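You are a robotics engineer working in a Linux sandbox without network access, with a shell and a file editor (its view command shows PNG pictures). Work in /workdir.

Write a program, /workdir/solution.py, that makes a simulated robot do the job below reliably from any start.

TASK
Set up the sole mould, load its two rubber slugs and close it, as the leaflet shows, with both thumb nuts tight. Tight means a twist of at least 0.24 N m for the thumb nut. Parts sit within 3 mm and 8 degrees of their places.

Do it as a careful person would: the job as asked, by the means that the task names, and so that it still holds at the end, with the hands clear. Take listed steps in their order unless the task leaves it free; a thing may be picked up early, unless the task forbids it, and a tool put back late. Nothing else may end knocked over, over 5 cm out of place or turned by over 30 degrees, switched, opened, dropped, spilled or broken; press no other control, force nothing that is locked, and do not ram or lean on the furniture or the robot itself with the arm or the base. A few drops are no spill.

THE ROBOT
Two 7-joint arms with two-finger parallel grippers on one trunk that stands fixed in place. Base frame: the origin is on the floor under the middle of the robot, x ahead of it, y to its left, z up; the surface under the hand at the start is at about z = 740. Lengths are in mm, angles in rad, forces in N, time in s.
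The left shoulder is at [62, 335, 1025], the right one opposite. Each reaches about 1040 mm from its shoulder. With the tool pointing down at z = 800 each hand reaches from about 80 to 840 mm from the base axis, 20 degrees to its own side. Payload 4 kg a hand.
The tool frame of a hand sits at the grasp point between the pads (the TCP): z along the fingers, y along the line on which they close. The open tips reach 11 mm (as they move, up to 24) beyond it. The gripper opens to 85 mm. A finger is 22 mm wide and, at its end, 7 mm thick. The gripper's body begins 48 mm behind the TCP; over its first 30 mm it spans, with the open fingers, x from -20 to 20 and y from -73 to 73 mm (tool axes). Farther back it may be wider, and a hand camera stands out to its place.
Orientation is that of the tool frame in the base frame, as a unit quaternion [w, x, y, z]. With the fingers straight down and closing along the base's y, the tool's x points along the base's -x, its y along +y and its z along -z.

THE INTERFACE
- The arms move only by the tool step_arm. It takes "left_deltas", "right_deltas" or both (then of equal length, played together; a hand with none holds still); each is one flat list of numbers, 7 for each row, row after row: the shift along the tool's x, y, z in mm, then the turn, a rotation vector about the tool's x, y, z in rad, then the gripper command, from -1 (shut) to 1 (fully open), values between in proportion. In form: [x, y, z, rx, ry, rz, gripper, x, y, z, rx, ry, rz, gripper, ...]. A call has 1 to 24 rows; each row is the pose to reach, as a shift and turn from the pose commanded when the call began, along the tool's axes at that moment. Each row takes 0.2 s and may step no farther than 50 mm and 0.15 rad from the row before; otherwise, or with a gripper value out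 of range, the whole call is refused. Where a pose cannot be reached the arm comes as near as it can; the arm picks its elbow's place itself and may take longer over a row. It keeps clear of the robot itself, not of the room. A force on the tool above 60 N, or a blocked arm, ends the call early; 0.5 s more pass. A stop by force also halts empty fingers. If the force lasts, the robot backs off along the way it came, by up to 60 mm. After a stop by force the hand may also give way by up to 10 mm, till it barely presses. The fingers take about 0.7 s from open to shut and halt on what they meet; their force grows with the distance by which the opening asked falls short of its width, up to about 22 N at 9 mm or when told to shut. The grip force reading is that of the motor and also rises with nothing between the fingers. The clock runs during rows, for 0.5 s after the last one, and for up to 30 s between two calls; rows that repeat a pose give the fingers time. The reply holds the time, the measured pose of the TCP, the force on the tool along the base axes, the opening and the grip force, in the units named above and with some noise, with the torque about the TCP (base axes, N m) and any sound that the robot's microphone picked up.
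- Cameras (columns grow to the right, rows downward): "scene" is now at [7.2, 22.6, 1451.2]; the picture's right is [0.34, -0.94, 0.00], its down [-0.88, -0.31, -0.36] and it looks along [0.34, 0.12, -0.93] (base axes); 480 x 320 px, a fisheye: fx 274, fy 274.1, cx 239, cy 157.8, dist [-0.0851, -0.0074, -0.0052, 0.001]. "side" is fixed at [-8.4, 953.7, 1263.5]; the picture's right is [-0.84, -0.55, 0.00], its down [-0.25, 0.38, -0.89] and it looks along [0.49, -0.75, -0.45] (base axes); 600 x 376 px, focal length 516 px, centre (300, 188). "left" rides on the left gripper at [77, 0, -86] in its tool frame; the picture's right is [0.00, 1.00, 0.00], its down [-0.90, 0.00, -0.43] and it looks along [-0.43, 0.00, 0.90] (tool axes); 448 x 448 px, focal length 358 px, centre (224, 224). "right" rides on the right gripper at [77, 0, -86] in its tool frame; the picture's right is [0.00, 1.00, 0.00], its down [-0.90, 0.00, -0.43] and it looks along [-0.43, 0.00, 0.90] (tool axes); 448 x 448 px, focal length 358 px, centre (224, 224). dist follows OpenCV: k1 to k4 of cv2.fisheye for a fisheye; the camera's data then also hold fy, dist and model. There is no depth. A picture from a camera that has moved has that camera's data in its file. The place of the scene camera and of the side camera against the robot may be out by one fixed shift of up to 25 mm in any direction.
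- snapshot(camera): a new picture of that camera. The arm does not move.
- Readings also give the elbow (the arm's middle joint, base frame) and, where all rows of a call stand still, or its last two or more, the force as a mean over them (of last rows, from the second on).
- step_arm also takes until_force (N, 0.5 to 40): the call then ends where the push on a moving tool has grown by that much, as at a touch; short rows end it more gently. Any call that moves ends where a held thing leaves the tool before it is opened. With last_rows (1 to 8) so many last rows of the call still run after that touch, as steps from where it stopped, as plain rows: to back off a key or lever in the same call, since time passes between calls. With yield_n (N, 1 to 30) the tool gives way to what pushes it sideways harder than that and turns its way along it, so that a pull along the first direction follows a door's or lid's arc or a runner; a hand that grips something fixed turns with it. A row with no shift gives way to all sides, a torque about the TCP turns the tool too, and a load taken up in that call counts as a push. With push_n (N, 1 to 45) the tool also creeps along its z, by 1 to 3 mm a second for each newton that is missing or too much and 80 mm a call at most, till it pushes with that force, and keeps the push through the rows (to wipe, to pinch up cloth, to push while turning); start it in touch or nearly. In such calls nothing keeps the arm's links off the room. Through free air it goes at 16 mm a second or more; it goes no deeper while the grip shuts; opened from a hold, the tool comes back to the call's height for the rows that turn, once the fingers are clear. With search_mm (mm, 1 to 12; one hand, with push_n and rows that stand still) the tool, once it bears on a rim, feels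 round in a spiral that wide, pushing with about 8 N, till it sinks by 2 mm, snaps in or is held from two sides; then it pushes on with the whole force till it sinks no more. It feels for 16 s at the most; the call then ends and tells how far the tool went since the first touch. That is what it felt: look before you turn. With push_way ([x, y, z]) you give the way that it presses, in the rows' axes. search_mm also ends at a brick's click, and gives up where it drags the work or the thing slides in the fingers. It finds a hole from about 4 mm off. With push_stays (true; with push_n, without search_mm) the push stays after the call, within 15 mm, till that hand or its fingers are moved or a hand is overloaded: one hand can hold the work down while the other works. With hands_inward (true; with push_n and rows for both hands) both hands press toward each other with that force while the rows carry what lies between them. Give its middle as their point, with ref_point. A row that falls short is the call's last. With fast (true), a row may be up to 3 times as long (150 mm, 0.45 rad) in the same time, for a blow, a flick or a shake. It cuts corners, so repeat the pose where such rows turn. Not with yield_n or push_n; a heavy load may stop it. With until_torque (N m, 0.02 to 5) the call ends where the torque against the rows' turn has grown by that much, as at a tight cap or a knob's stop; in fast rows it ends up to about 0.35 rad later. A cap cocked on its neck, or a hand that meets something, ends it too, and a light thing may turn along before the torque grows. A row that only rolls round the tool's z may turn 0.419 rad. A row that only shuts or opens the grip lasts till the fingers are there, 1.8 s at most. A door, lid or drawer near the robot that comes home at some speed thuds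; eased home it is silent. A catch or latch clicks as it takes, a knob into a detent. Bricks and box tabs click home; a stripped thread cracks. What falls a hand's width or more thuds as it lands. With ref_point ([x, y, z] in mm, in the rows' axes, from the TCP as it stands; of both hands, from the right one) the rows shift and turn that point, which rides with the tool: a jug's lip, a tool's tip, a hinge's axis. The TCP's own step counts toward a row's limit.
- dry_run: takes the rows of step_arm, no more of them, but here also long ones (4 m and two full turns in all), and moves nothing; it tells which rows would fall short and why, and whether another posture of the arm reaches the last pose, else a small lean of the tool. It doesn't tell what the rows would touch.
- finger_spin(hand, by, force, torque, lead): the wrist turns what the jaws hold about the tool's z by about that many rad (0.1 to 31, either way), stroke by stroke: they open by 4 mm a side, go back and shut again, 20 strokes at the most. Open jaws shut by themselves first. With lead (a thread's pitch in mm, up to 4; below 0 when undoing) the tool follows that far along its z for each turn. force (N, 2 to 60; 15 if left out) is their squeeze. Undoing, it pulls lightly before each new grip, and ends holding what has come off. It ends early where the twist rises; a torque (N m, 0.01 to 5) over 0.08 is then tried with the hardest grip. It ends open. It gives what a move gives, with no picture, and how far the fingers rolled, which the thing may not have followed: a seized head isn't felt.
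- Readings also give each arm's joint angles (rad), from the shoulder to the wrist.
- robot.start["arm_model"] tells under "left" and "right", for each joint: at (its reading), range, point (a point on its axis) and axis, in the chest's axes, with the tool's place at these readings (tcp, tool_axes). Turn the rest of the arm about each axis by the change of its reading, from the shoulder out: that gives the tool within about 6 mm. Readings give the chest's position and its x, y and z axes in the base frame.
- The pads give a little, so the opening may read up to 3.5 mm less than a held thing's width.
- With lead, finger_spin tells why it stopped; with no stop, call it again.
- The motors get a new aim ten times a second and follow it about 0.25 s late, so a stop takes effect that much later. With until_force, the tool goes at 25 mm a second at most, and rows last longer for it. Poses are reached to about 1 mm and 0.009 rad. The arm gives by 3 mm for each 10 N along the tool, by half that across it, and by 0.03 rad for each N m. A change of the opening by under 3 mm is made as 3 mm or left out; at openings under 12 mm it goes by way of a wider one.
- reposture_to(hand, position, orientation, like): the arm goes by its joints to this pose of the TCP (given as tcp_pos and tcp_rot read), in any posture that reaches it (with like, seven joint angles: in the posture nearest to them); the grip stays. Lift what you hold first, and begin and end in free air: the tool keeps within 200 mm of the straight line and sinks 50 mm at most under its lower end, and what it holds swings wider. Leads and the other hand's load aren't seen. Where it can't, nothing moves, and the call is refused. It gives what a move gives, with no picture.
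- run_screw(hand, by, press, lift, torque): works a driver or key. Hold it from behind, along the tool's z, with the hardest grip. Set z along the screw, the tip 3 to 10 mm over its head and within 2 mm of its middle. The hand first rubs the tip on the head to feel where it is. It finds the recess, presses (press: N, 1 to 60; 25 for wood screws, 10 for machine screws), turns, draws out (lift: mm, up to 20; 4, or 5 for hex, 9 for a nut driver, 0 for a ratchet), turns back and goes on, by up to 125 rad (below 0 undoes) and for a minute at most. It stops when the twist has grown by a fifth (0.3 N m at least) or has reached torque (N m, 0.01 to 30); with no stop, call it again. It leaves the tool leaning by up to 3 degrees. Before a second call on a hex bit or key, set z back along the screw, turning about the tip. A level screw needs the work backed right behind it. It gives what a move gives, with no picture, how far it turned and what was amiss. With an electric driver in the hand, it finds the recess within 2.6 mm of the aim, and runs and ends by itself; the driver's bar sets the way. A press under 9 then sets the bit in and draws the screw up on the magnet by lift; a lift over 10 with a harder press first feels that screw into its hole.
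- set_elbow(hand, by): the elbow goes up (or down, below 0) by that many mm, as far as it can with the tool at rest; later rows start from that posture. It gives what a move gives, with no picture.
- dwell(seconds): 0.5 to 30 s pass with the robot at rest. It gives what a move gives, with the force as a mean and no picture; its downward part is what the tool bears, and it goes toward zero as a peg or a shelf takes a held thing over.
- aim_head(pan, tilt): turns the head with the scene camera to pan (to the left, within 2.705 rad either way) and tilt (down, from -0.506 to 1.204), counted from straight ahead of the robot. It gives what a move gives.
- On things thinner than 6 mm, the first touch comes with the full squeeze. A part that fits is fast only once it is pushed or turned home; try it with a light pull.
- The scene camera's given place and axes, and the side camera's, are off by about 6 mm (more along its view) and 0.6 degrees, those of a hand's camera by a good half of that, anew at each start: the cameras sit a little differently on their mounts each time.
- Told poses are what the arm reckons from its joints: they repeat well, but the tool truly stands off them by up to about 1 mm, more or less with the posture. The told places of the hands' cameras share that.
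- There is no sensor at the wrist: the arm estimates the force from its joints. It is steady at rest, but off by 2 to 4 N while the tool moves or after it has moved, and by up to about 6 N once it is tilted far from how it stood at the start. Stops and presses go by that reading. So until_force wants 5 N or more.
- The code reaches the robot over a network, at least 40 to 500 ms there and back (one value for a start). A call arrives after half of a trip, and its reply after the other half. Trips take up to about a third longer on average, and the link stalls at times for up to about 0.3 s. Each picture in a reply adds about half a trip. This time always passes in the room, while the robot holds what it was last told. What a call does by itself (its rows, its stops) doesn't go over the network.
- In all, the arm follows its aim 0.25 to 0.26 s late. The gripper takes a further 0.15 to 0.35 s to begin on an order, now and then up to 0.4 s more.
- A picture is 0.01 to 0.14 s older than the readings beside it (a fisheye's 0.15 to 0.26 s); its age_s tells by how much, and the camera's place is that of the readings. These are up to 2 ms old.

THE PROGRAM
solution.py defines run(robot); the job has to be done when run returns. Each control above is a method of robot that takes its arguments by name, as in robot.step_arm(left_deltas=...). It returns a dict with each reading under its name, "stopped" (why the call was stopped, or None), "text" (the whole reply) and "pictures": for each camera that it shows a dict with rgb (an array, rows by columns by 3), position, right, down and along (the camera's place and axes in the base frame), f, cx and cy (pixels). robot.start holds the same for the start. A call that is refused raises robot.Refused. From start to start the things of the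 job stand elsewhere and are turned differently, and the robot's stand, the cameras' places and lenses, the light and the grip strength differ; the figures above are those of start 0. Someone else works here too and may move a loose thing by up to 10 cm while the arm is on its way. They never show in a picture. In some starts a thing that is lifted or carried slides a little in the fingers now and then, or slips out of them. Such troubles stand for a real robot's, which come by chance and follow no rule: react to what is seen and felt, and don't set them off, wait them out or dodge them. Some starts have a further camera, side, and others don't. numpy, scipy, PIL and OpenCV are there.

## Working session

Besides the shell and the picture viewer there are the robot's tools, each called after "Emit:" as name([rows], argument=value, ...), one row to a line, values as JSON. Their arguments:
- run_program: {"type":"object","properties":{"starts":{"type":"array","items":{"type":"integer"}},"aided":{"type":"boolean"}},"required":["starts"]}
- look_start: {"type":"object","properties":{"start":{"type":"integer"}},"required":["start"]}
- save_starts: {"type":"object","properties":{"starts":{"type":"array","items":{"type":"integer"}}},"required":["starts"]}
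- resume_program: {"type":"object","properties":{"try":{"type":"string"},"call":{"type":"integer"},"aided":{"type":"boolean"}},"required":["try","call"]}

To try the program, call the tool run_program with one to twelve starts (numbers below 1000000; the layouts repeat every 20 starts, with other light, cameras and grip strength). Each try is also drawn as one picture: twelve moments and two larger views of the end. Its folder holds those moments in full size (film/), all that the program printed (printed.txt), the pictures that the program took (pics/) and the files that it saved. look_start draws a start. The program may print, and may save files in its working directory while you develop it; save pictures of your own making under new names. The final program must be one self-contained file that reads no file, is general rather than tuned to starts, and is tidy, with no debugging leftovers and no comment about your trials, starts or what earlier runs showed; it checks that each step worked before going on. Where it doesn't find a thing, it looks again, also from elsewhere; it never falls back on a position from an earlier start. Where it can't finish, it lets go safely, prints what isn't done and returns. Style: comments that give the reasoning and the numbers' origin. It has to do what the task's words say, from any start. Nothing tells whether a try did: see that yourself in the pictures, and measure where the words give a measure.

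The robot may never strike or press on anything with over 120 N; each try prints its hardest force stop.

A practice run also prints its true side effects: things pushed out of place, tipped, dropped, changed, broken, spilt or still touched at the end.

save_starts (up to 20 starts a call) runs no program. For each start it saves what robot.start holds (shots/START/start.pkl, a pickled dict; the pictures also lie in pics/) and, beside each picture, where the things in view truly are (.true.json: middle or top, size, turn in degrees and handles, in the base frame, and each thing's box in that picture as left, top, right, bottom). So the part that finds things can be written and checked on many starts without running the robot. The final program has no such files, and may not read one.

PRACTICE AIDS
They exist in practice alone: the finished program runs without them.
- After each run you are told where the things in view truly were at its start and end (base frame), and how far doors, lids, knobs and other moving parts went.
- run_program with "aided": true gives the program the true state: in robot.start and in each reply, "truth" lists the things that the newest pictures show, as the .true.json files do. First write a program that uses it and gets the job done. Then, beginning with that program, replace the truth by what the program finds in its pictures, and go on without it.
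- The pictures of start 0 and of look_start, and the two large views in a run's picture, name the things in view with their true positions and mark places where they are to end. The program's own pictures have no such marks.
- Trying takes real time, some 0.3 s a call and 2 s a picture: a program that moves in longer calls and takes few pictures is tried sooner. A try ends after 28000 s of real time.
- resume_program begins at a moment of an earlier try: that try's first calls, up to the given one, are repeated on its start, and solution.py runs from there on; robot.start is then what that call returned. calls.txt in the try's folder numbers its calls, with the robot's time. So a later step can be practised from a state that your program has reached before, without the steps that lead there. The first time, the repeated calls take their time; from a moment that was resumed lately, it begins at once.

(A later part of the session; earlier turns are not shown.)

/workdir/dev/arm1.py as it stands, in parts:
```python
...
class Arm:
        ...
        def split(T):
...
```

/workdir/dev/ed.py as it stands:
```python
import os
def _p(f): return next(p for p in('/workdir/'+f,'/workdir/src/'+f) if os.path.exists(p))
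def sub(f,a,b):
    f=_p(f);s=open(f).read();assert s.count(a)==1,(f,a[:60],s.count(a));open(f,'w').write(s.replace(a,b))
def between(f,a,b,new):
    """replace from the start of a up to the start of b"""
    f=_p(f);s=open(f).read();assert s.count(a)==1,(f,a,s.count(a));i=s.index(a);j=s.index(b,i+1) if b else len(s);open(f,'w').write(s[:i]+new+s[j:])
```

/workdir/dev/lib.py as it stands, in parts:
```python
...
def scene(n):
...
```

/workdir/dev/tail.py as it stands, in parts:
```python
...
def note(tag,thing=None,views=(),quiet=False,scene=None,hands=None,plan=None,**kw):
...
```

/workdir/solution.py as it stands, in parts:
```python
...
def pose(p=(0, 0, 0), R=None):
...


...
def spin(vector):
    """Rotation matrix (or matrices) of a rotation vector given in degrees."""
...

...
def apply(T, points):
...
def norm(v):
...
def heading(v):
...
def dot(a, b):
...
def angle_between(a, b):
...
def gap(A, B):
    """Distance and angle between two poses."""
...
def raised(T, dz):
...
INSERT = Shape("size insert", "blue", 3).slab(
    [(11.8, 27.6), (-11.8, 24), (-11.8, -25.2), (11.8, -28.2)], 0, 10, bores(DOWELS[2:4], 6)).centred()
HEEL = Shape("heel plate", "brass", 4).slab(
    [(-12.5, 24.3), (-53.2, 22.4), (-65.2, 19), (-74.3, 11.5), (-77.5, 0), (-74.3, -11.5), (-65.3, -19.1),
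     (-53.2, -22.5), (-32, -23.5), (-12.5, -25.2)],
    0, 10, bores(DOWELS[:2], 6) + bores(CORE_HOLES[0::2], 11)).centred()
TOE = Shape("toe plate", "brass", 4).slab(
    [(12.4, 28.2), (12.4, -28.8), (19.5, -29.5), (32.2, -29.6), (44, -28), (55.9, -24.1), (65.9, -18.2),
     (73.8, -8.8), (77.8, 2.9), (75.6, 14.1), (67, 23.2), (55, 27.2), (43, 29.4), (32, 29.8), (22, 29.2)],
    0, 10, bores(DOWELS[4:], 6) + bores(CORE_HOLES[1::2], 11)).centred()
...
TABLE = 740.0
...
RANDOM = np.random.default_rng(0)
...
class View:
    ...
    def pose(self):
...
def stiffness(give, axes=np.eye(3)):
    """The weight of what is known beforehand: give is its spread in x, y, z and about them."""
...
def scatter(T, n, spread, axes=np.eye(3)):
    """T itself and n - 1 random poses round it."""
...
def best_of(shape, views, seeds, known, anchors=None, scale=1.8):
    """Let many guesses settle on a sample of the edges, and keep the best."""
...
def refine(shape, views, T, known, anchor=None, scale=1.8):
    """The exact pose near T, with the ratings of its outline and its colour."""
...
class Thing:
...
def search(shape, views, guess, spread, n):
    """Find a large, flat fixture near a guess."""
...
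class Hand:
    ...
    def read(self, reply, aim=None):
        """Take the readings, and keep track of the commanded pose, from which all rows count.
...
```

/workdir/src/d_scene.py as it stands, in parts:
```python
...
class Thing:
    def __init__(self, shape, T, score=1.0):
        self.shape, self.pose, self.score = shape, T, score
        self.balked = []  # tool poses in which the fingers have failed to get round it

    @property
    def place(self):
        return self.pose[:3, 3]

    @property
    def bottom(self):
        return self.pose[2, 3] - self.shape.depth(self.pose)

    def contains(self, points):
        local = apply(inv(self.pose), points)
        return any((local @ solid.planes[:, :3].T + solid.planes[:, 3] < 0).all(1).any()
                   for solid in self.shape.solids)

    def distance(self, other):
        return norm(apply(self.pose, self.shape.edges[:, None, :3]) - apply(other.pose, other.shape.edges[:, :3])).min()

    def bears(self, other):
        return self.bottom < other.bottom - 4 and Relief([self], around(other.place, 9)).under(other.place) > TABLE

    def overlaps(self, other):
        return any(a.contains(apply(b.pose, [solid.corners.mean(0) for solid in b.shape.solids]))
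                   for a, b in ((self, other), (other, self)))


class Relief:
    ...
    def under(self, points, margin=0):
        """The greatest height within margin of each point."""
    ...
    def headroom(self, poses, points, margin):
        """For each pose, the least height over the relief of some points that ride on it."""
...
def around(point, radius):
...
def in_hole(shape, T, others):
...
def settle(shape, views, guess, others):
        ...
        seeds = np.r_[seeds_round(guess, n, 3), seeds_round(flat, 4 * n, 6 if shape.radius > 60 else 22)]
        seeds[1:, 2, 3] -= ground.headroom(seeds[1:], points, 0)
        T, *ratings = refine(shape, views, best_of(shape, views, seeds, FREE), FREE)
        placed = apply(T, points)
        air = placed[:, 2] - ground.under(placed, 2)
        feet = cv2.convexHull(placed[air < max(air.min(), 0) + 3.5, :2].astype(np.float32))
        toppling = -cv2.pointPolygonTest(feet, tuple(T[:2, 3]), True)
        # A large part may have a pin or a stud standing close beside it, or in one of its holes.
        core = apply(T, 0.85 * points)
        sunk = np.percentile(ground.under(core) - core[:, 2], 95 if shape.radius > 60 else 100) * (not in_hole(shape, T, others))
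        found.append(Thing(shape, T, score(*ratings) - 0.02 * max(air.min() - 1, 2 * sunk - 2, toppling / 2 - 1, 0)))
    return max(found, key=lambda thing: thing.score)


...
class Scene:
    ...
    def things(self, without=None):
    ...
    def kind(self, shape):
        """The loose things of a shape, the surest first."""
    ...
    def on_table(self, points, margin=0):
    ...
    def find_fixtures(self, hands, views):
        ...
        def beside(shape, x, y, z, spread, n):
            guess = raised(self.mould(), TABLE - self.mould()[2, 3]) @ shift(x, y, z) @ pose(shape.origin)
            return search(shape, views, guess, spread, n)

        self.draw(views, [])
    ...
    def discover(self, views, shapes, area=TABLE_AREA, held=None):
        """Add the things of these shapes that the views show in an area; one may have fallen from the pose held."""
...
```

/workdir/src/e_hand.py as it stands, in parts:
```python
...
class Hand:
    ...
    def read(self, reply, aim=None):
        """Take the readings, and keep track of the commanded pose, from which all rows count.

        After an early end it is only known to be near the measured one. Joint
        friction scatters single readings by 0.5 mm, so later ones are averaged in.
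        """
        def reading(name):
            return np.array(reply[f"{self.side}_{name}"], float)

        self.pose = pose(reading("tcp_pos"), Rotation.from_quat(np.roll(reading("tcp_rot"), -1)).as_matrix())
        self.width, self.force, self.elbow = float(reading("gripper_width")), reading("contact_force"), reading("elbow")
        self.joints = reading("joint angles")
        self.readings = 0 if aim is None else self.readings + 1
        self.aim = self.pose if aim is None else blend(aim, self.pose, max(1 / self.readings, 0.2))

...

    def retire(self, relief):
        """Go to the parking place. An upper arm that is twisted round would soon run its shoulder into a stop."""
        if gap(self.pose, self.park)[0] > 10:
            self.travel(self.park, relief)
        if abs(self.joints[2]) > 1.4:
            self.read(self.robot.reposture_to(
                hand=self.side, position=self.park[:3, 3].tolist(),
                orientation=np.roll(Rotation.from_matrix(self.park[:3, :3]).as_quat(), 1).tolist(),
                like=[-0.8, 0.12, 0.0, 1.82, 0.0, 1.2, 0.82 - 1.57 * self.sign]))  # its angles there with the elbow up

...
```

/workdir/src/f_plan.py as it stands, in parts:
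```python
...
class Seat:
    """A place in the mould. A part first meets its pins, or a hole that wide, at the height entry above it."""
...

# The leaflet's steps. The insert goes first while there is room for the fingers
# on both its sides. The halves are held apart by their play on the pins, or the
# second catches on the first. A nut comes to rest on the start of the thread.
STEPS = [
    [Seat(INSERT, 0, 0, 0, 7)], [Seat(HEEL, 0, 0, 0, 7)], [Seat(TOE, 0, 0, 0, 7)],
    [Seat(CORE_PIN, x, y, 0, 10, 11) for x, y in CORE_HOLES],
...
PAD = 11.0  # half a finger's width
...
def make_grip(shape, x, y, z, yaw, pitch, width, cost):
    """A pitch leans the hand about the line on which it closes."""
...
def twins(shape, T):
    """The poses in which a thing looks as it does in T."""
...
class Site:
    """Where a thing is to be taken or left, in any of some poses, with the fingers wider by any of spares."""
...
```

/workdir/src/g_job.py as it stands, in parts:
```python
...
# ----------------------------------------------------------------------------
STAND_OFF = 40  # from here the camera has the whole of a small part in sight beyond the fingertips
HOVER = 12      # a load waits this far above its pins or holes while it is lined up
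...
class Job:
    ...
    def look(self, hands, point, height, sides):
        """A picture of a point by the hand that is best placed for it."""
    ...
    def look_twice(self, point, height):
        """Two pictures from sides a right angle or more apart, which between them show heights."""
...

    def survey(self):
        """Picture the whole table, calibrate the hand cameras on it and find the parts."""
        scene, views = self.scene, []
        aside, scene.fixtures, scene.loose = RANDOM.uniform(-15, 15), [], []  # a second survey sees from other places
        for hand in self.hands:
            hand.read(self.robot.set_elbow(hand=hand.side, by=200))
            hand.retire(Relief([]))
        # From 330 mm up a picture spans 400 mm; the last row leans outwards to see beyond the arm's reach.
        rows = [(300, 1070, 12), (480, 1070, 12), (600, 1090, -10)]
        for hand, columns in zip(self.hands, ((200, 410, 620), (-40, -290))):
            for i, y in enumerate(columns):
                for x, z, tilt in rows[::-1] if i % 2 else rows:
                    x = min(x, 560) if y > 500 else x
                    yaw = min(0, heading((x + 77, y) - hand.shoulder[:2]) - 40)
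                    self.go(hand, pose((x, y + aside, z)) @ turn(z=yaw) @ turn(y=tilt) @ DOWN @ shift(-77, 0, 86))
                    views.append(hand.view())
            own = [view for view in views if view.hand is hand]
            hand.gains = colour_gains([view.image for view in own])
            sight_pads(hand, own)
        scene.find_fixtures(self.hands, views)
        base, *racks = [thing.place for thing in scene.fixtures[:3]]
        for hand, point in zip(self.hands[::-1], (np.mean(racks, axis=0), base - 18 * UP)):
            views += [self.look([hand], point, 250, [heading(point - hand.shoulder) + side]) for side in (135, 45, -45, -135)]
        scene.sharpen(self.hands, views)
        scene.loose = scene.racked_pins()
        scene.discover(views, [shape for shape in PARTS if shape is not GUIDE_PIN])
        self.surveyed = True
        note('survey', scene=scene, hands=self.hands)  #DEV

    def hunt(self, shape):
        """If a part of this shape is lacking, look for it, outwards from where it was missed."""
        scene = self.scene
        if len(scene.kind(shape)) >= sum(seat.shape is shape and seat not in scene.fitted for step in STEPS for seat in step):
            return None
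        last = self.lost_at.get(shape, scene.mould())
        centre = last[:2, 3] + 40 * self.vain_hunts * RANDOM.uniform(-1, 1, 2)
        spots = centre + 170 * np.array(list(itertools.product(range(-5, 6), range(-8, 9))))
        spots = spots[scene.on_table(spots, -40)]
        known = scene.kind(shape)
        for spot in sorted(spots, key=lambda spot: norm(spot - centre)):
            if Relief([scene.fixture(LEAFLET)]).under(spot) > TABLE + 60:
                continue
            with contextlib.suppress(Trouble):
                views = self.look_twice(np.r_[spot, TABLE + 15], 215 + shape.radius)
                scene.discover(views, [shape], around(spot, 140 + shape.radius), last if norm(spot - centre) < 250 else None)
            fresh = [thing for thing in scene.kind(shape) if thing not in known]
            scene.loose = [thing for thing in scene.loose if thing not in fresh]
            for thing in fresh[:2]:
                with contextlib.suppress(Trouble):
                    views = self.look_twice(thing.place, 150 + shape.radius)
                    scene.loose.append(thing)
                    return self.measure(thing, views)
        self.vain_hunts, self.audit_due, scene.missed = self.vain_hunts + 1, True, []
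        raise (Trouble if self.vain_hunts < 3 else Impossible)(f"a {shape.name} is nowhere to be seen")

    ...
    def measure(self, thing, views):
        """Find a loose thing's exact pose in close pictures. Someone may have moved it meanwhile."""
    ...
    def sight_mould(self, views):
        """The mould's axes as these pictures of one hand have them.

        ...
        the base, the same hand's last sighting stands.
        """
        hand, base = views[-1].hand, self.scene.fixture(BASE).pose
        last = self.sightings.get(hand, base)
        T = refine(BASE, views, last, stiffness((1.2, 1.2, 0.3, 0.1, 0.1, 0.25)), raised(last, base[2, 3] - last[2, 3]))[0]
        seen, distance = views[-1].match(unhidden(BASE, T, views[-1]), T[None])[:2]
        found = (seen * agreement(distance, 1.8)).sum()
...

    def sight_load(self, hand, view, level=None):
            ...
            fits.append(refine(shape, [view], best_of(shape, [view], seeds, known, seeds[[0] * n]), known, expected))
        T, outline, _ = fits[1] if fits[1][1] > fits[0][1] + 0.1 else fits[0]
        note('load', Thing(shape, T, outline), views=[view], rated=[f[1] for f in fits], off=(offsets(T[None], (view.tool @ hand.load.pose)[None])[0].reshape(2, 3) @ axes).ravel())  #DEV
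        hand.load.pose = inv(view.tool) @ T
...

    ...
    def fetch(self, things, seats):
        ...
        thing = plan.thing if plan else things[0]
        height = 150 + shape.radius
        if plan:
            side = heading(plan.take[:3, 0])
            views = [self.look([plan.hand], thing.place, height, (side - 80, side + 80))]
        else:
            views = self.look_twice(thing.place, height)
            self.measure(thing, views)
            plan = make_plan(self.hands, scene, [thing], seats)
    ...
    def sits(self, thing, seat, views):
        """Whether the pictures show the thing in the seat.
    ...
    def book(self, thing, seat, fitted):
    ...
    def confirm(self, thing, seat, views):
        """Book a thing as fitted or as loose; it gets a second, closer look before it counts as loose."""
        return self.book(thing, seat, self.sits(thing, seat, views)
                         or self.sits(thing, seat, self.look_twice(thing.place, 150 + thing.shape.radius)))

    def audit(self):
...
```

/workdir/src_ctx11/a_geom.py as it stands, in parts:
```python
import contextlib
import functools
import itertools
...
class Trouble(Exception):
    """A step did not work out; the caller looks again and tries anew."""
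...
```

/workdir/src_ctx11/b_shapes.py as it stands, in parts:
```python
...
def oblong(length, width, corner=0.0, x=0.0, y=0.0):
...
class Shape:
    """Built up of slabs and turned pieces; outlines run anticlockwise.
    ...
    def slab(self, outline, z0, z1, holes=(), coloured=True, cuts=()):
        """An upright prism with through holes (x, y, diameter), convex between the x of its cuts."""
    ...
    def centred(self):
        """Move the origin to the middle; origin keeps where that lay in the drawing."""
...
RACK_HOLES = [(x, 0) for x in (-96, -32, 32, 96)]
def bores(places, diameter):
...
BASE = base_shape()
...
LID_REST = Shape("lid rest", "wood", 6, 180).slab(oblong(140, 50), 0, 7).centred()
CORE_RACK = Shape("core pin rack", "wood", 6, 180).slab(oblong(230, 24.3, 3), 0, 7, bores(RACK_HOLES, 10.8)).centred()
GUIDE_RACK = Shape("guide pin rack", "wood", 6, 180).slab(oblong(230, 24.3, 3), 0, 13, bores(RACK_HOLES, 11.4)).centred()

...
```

```bash
cd /workdir; python3 - <<'E'
exec(open('dev/ed.py').read())
sub('f_plan.py','''# The leaflet's steps. The insert goes first while there is room for the fingers
# on both its sides. The halves are held apart by their play on the pins, or the
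# second catches on the first. A nut comes to rest on the start of the thread.
STEPS = [
    [Seat(INSERT, 0, 0, 0, 7)], [Seat(HEEL, 0, 0, 0, 7)], [Seat(TOE, 0, 0, 0, 7)],''','''# The leaflet's steps. The insert goes first while there is room for the fingers on
# both its sides. Plates and halves are held apart by their play on the pins, or each
# catches on the edge of its neighbour. A nut comes to rest on the start of the thread.
STEPS = [
    [Seat(INSERT, 0, 0, 0, 7)], [Seat(HEEL, -0.4, 0, 0, 7)], [Seat(TOE, 0.5, 0, 0, 7)],''')
E
grep -h " survey " runs/01[7-9]*/log.txt runs/02*/log.txt | python3 -c "
import sys,re,numpy as np
v=np.array([[float(x) for x in re.search(r'fix\[(.*?)\]',l)[1].split()] for l in sys.stdin]);print(len(v));print(np.percentile(v,(0,2,10,50),axis=0).round(2))"; grep -h " survey " runs/01[7-9]*/log.txt runs/02*/log.txt | sed 's/.*\] \([0-9 ]*\) fix.*/\1/' | sort | uniq -c | sort -rn | head -20; sh dev/mk.sh; python3 -m pyflakes solution.py 2>&1 | head; awk 'length>120' solution.py | wc -l; awk 'length>130' solution.py | wc -l; wc -l solution.py
```

```text
80
[[0.71 0.62 0.59 0.58 0.83 1.   0.77]
 [0.76 0.7  0.65 0.61 0.86 1.   0.79]
 [0.81 0.78 0.73 0.65 0.87 1.   0.84]
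 [0.88 0.9  0.83 0.83 0.9  1.   0.9 ]]
     67 1 1 1 1 1 1 2 2 2 4 4
      6 1 1 1 1 1 1 2 2 3 4 4
      1 1 1 1 1 1 1 3 2 2 4 4
      1 1 1 1 1 1 1 3 2 2 4 3
      1 1 1 1 1 1 1 2 2 5 4 4
      1 1 1 1 1 1 1 2 2 4 4 4
      1 1 1 1 1 1 1 2 2 1 4 4
      1 1 0 1 1 1 1 2 2 4 4 4
      1 0 1 1 1 1 1 2 2 3 4 4
python3.13: No module named pyflakes
18
1
2205 solution.py
```

```bash
cd /workdir; python3 - <<'E'
exec(open('dev/ed.py').read())
sub('d_scene.py','''            return search(shape, views, guess, spread, n)
''','''            thing = search(shape, views, guess, spread, n)
            if thing.score < 0.35:
                raise Trouble(f"the {shape.name} is not in sight")
            return thing
''')
E
grep -v '#DEV$' src/*.py -n | awk -F: '{s=$0; sub(/^[^:]*:[^:]*:/,"",s); if(length(s)>120) print}' | sed 's/: */: /2' | cut -c5-
```

```text
b_shapes.py:218: GUIDE_RACK = Shape("guide pin rack", "wood", 6, 180).slab(oblong(230, 24.3, 3), 0, 13, bores(RACK_HOLES, 11.4)).centred()
d_scene.py:156: weight = np.where(np.arange(len(probes)) < 36, seen, seen[:, :36].mean(1, keepdims=True)) * dot(across, across)[:, None]
d_scene.py:181: spots = np.vstack([spots, spots[RANDOM.integers(len(spots), size=600)] + RANDOM.normal(size=(600, 3)) * (1, 1, 2) * spread])
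d_scene.py:309: sunk = np.percentile(ground.under(core) - core[:, 2], 95 if shape.radius > 60 else 100) * (not in_hole(shape, T, others))
d_scene.py:352: return ({hand: hand.told_camera @ pose(row[:3], spin(row[3:])) for hand, row in zip(hands, x[:12].reshape(2, 6))},
d_scene.py:512: if self.on_table(thing.place, 5) and all(other.shape.radius < thing.shape.radius / 2 for other in rivals):
e_hand.py:195: lift = np.maximum(14 - np.minimum(relief.headroom(poses, points, 21), headroom(relief, poses, width, 21)),
f_plan.py:64: return [make_grip(shape, x, y, z + PAD * np.sin(np.radians(abs(pitch))), yaw + back, pitch, width, cost + abs(pitch) / 15)
f_plan.py:191: + np.minimum(angle_between(tools[:, :3, 0], hand.pose[:3, 0]), 30) / 100)[:, None] + leaving
f_plan.py:253: sources = [Site(thing, twins(shape, thing.pose), scene.things(thing), (16, 10, 6), 0.0, thing.balked) for thing in things]
g_job.py:37: cost, goal, hand = min(options, key=lambda option: option[0] + 1.5 * (gap(option[2].pose, option[2].park)[0] < 10))
g_job.py:73: views += [self.look([hand], point, 250, [heading(point - hand.shoulder) + side]) for side in (135, 45, -45, -135)]
g_job.py:83: if len(scene.kind(shape)) >= sum(seat.shape is shape and seat not in scene.fitted for step in STEPS for seat in step):
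g_job.py:95: scene.discover(views, [shape], around(spot, 140 + shape.radius), last if norm(spot - centre) < 250 else None)
g_job.py:146: T = refine(BASE, views, last, stiffness((1.2, 1.2, 0.3, 0.1, 0.1, 0.25)), raised(last, base[2, 3] - last[2, 3]))[0]
g_job.py:280: if (engaged and underside.max() < 3.5) or not self.lift(hand, 6 if engaged else entry + 6 - underside.min()):
g_job.py:317: T, *ratings = refine(shape, views, best_of(shape, views, scatter(goal, 12, (1, 1, 0.3, 0, 0, 0.5)), known), known, goal)
g_job.py:360: if self.sits(thing, seat, views) and self.sits(thing, seat, self.look_twice(goal.place, 150 + seat.shape.radius)):
```

```bash
cd /workdir; python3 - <<'E'
exec(open('dev/ed.py').read())
sub('b_shapes.py','''CORE_RACK = Shape("core pin rack", "wood", 6, 180).slab(oblong(230, 24.3, 3), 0, 7, bores(RACK_HOLES, 10.8)).centred()
GUIDE_RACK = Shape("guide pin rack", "wood", 6, 180).slab(oblong(230, 24.3, 3), 0, 13, bores(RACK_HOLES, 11.4)).centred()''',
'''RACK = oblong(230, 24.3, 3)
CORE_RACK = Shape("core pin rack", "wood", 6, 180).slab(RACK, 0, 7, bores(RACK_HOLES, 10.8)).centred()
GUIDE_RACK = Shape("guide pin rack", "wood", 6, 180).slab(RACK, 0, 13, bores(RACK_HOLES, 11.4)).centred()''')
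sub('d_scene.py','''        weight = np.where(np.arange(len(probes)) < 36, seen, seen[:, :36].mean(1, keepdims=True)) * dot(across, across)[:, None]
''','''        weight = np.where(np.arange(len(probes)) < 36, seen, seen[:, :36].mean(1, keepdims=True))
        weight *= dot(across, across)[:, None]
''')
sub('d_scene.py','''        spots = np.vstack([spots, spots[RANDOM.integers(len(spots), size=600)] + RANDOM.normal(size=(600, 3)) * (1, 1, 2) * spread])
''','''        parents = spots[RANDOM.integers(len(spots), size=600)]
        spots = np.vstack([spots, parents + RANDOM.normal(size=(600, 3)) * (1, 1, 2) * spread])
''')
sub('d_scene.py','''        core = apply(T, 0.85 * points)
        sunk = np.percentile(ground.under(core) - core[:, 2], 95 if shape.radius > 60 else 100) * (not in_hole(shape, T, others))
''','''        core, share = apply(T, 0.85 * points), 95 if shape.radius > 60 else 100
        sunk = 0 if in_hole(shape, T, others) else np.percentile(ground.under(core) - core[:, 2], share)
''')
sub('d_scene.py','''        return ({hand: hand.told_camera @ pose(row[:3], spin(row[3:])) for hand, row in zip(hands, x[:12].reshape(2, 6))},
''','''        mounts = [pose(row[:3], spin(row[3:])) for row in x[:12].reshape(2, 6)]
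        return ({hand: hand.told_camera @ mount for hand, mount in zip(hands, mounts)},
''')
sub('d_scene.py','''                if self.on_table(thing.place, 5) and all(other.shape.radius < thing.shape.radius / 2 for other in rivals):
''','''                minor = all(other.shape.radius < thing.shape.radius / 2 for other in rivals)
                if minor and self.on_table(thing.place, 5):
''')
sub('e_hand.py','''                    lift = np.maximum(14 - np.minimum(relief.headroom(poses, points, 21), headroom(relief, poses, width, 21)),
                                      TABLE + 40 - (poses[:, 2, :3] @ points.T + poses[:, 2, 3:]).min(1))
''','''                    room = np.minimum(relief.headroom(poses, points, 21), headroom(relief, poses, width, 21))
                    lift = np.maximum(14 - room, TABLE + 40 - (poses[:, 2, :3] @ points.T + poses[:, 2, 3:]).min(1))
''')
sub('f_plan.py','''    return [make_grip(shape, x, y, z + PAD * np.sin(np.radians(abs(pitch))), yaw + back, pitch, width, cost + abs(pitch) / 15)
''','''    return [make_grip(shape, x, y, z + PAD * np.sin(np.radians(abs(pitch))), yaw + back, pitch, width,
                      cost + abs(pitch) / 15)
''')
sub('f_plan.py','''                             + np.minimum(angle_between(tools[:, :3, 0], hand.pose[:3, 0]), 30) / 100)[:, None] + leaving
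                    costs += angle_between(tools[:, None, :3, 0], ends[:, :3, 0]) / 300
''','''                             + np.minimum(angle_between(tools[:, :3, 0], hand.pose[:3, 0]), 30) / 100)
                    costs = costs[:, None] + leaving + angle_between(tools[:, None, :3, 0], ends[:, :3, 0]) / 300
''')
sub('f_plan.py','''    sources = [Site(thing, twins(shape, thing.pose), scene.things(thing), (16, 10, 6), 0.0, thing.balked) for thing in things]
''','''    sources = [Site(thing, twins(shape, thing.pose), scene.things(thing), (16, 10, 6), balked=thing.balked)
               for thing in things]
''')
sub('e_hand.py','''    def retire(self, relief):
''','''    @property
    def parked(self):
        return gap(self.pose, self.park)[0] < 10

    def retire(self, relief):
''')
sub('e_hand.py','''        if gap(self.pose, self.park)[0] > 10:
''','''        if not self.parked:
''')
sub('g_job.py','''1.5 * (gap(option[2].pose, option[2].park)[0] < 10))''','''1.5 * option[2].parked)''')
sub('g_job.py','''            views += [self.look([hand], point, 250, [heading(point - hand.shoulder) + side]) for side in (135, 45, -45, -135)]
''','''            outward = heading(point - hand.shoulder)
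            views += [self.look([hand], point, 250, [outward + side]) for side in (135, 45, -45, -135)]
''')
sub('g_job.py','''        if len(scene.kind(shape)) >= sum(seat.shape is shape and seat not in scene.fitted for step in STEPS for seat in step):
            return None
''','''        known = scene.kind(shape)
        if len(known) >= sum(seat.shape is shape and seat not in scene.fitted for step in STEPS for seat in step):
            return
''')
sub('g_job.py','''        known = scene.kind(shape)
        for spot in''','''        for spot in''')
sub('g_job.py','''                scene.discover(views, [shape], around(spot, 140 + shape.radius), last if norm(spot - centre) < 250 else None)
''','''                held = last if norm(spot - centre) < 250 else None
                scene.discover(views, [shape], around(spot, 140 + shape.radius), held)
''')
sub('g_job.py','''                    return self.measure(thing, views)
''','''                    self.measure(thing, views)
                    return
''')
sub('g_job.py','''        last = self.sightings.get(hand, base)
        T = refine(BASE, views, last, stiffness((1.2, 1.2, 0.3, 0.1, 0.1, 0.25)), raised(last, base[2, 3] - last[2, 3]))[0]
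''','''        last, known = self.sightings.get(hand, base), stiffness((1.2, 1.2, 0.3, 0.1, 0.1, 0.25))
        T = refine(BASE, views, last, known, raised(last, base[2, 3] - last[2, 3]))[0]
''')
sub('g_job.py','''            if (engaged and underside.max() < 3.5) or not self.lift(hand, 6 if engaged else entry + 6 - underside.min()):
''','''            home = engaged and underside.max() < 3.5
            if home or not self.lift(hand, 6 if engaged else entry + 6 - underside.min()):
''')
sub('g_job.py','''        T, *ratings = refine(shape, views, best_of(shape, views, scatter(goal, 12, (1, 1, 0.3, 0, 0, 0.5)), known), known, goal)
''','''        seeds = scatter(goal, 12, (1, 1, 0.3, 0, 0, 0.5))
        T, *ratings = refine(shape, views, best_of(shape, views, seeds, known), known, goal)
''')
sub('g_job.py','''            if self.sits(thing, seat, views) and self.sits(thing, seat, self.look_twice(goal.place, 150 + seat.shape.radius)):
''','''            if self.sits(thing, seat, views) and self.sits(thing, seat, self.look_closely(goal)):
''')
sub('g_job.py','''        return self.book(thing, seat, self.sits(thing, seat, views)
                         or self.sits(thing, seat, self.look_twice(thing.place, 150 + thing.shape.radius)))
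''','''        return self.book(thing, seat, self.sits(thing, seat, views) or self.sits(thing, seat, self.look_closely(thing)))
''')
sub('g_job.py','''self.look_twice(thing.place, 150 + shape.radius)''','''self.look_closely(thing)''')
sub('g_job.py','''        height = 150 + shape.radius
        if plan:
            side = heading(plan.take[:3, 0])
            views = [self.look([plan.hand], thing.place, height, (side - 80, side + 80))]
        else:
            views = self.look_twice(thing.place, height)
''','''        if plan:
            side = heading(plan.take[:3, 0])
            views = [self.look([plan.hand], thing.place, CLOSE + shape.radius, (side - 80, side + 80))]
        else:
            views = self.look_closely(thing)
''')
sub('g_job.py','''    def survey(self):
''','''    def look_closely(self, thing):
        return self.look_twice(thing.place, CLOSE + thing.shape.radius)

    def survey(self):
''')
sub('g_job.py','''STAND_OFF = 40 ''','''CLOSE = 150     # a camera this far above a part resolves 0.4 mm, and the fingertips stay clear of the studs
STAND_OFF = 40 ''')
E
sh dev/mk.sh; awk 'length>120' solution.py; cat > dev/unused.py <<'E'
import ast,collections
src=open('/workdir/solution.py').read();T=ast.parse(src)
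loads=collections.Counter(n.id for n in ast.walk(T) if isinstance(n,ast.Name) and isinstance(n.ctx,ast.Load));attrs=collections.Counter(n.attr for n in ast.walk(T) if isinstance(n,ast.Attribute) and isinstance(n.ctx,ast.Load))
for n in ast.walk(T):
    if isinstance(n,(ast.FunctionDef,ast.ClassDef)) and not loads[n.name] and not attrs[n.name] and not n.name.startswith('__'): print('unused def',n.name)
    if isinstance(n,ast.Attribute) and isinstance(n.ctx,ast.Store) and not attrs[n.attr]: print('unused attr',n.attr)
    if isinstance(n,ast.FunctionDef):
        L={x.id for x in ast.walk(n) if isinstance(x,ast.Name) and isinstance(x.ctx,ast.Load)}
        for x in ast.walk(n):
            if isinstance(x,ast.Name) and isinstance(x.ctx,ast.Store) and x.id not in L and x.id!='_': print('unused local',n.name,x.id)
            if isinstance(x,ast.arg) and x.arg not in L and x.arg!='self': print('unused arg',n.name,x.arg)
for n in T.body:
    if isinstance(n,ast.Assign):
        for x in ast.walk(n):
            if isinstance(x,ast.Name) and isinstance(x.ctx,ast.Store) and not loads[x.id] and x.id!='_': print('unused global',x.id)
import builtins
defined={n.name for n in ast.walk(T) if isinstance(n,(ast.FunctionDef,ast.ClassDef))}|{n.id for n in ast.walk(T) if isinstance(n,ast.Name) and isinstance(n.ctx,ast.Store)}|{n.arg for n in ast.walk(T) if isinstance(n,ast.arg)}|{(a.asname or a.name) for n in ast.walk(T) if isinstance(n,(ast.Import,ast.ImportFrom)) for a in n.names}|{n.name for n in ast.walk(T) if isinstance(n,ast.ExceptHandler)}
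print('undefined',[k for k in loads if k not in defined and not hasattr(builtins,k)])
E
python3 dev/unused.py
```

```text
unused def run
unused local sight_load outline
unused attr force
undefined []
```

```bash
cd /workdir; python3 - <<'E'
exec(open('dev/ed.py').read())
sub('g_job.py','''        T, outline, _ = fits[1] if fits[1][1] > fits[0][1] + 0.1 else fits[0]
        note('load', Thing(shape, T, outline),''','''        (firm, firm_outline, _), (slid, slid_outline, _) = fits
        T = slid if slid_outline > firm_outline + 0.1 else firm
        note('load', Thing(shape, T, max(firm_outline, slid_outline)),''')
sub('e_hand.py','''        self.width, self.force, self.elbow = float(reading("gripper_width")), reading("contact_force"), reading("elbow")
        self.joints = reading("joint angles")
''','''        self.width, self.elbow, self.joints = float(reading("gripper_width")), reading("elbow"), reading("joint angles")
        self.force = reading("contact_force")  #DEV
''')
sub('a_geom.py','''import contextlib
''','''"""Set up the sole mould, load it and close it, in the order of the leaflet.

The hand cameras first survey the table and are calibrated on what they see.
Each part is then found by matching a model of it to close pictures, taken by
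whichever hand reaches both it and its seat, lined up over the seat by a last
picture, lowered until it touches, and checked. A part that no single grip can
bring home is first set down elsewhere or stood up; one that has been moved or
has slipped is looked for again. Last, the thumb nuts are tightened by turns.
"""
import contextlib
''')
E
sh dev/mk.sh; python3 dev/unused.py; awk 'length>120' solution.py;  sh dev/mk.sh dev/tail.py; timeout 500 python3 dev/replay.py 026_start305
```

```text
unused def run
undefined []
95 213s measure heel plate s0.86 [296.7 157.7 744.9] t0 joint=0.86 moved=[-1.2 -0.21 -0.06]
95 213s plan right heel plate c2.9 p0 o16 seat[440.0 116.0]
98 220s grasp heel plate s1.00 short=0.56 width=47.6 want=47.6 force=[0.4 -0.2 1.2]
101 228s END real=35.3 cpu=35.3
diverges at 102/561 step_arm
```

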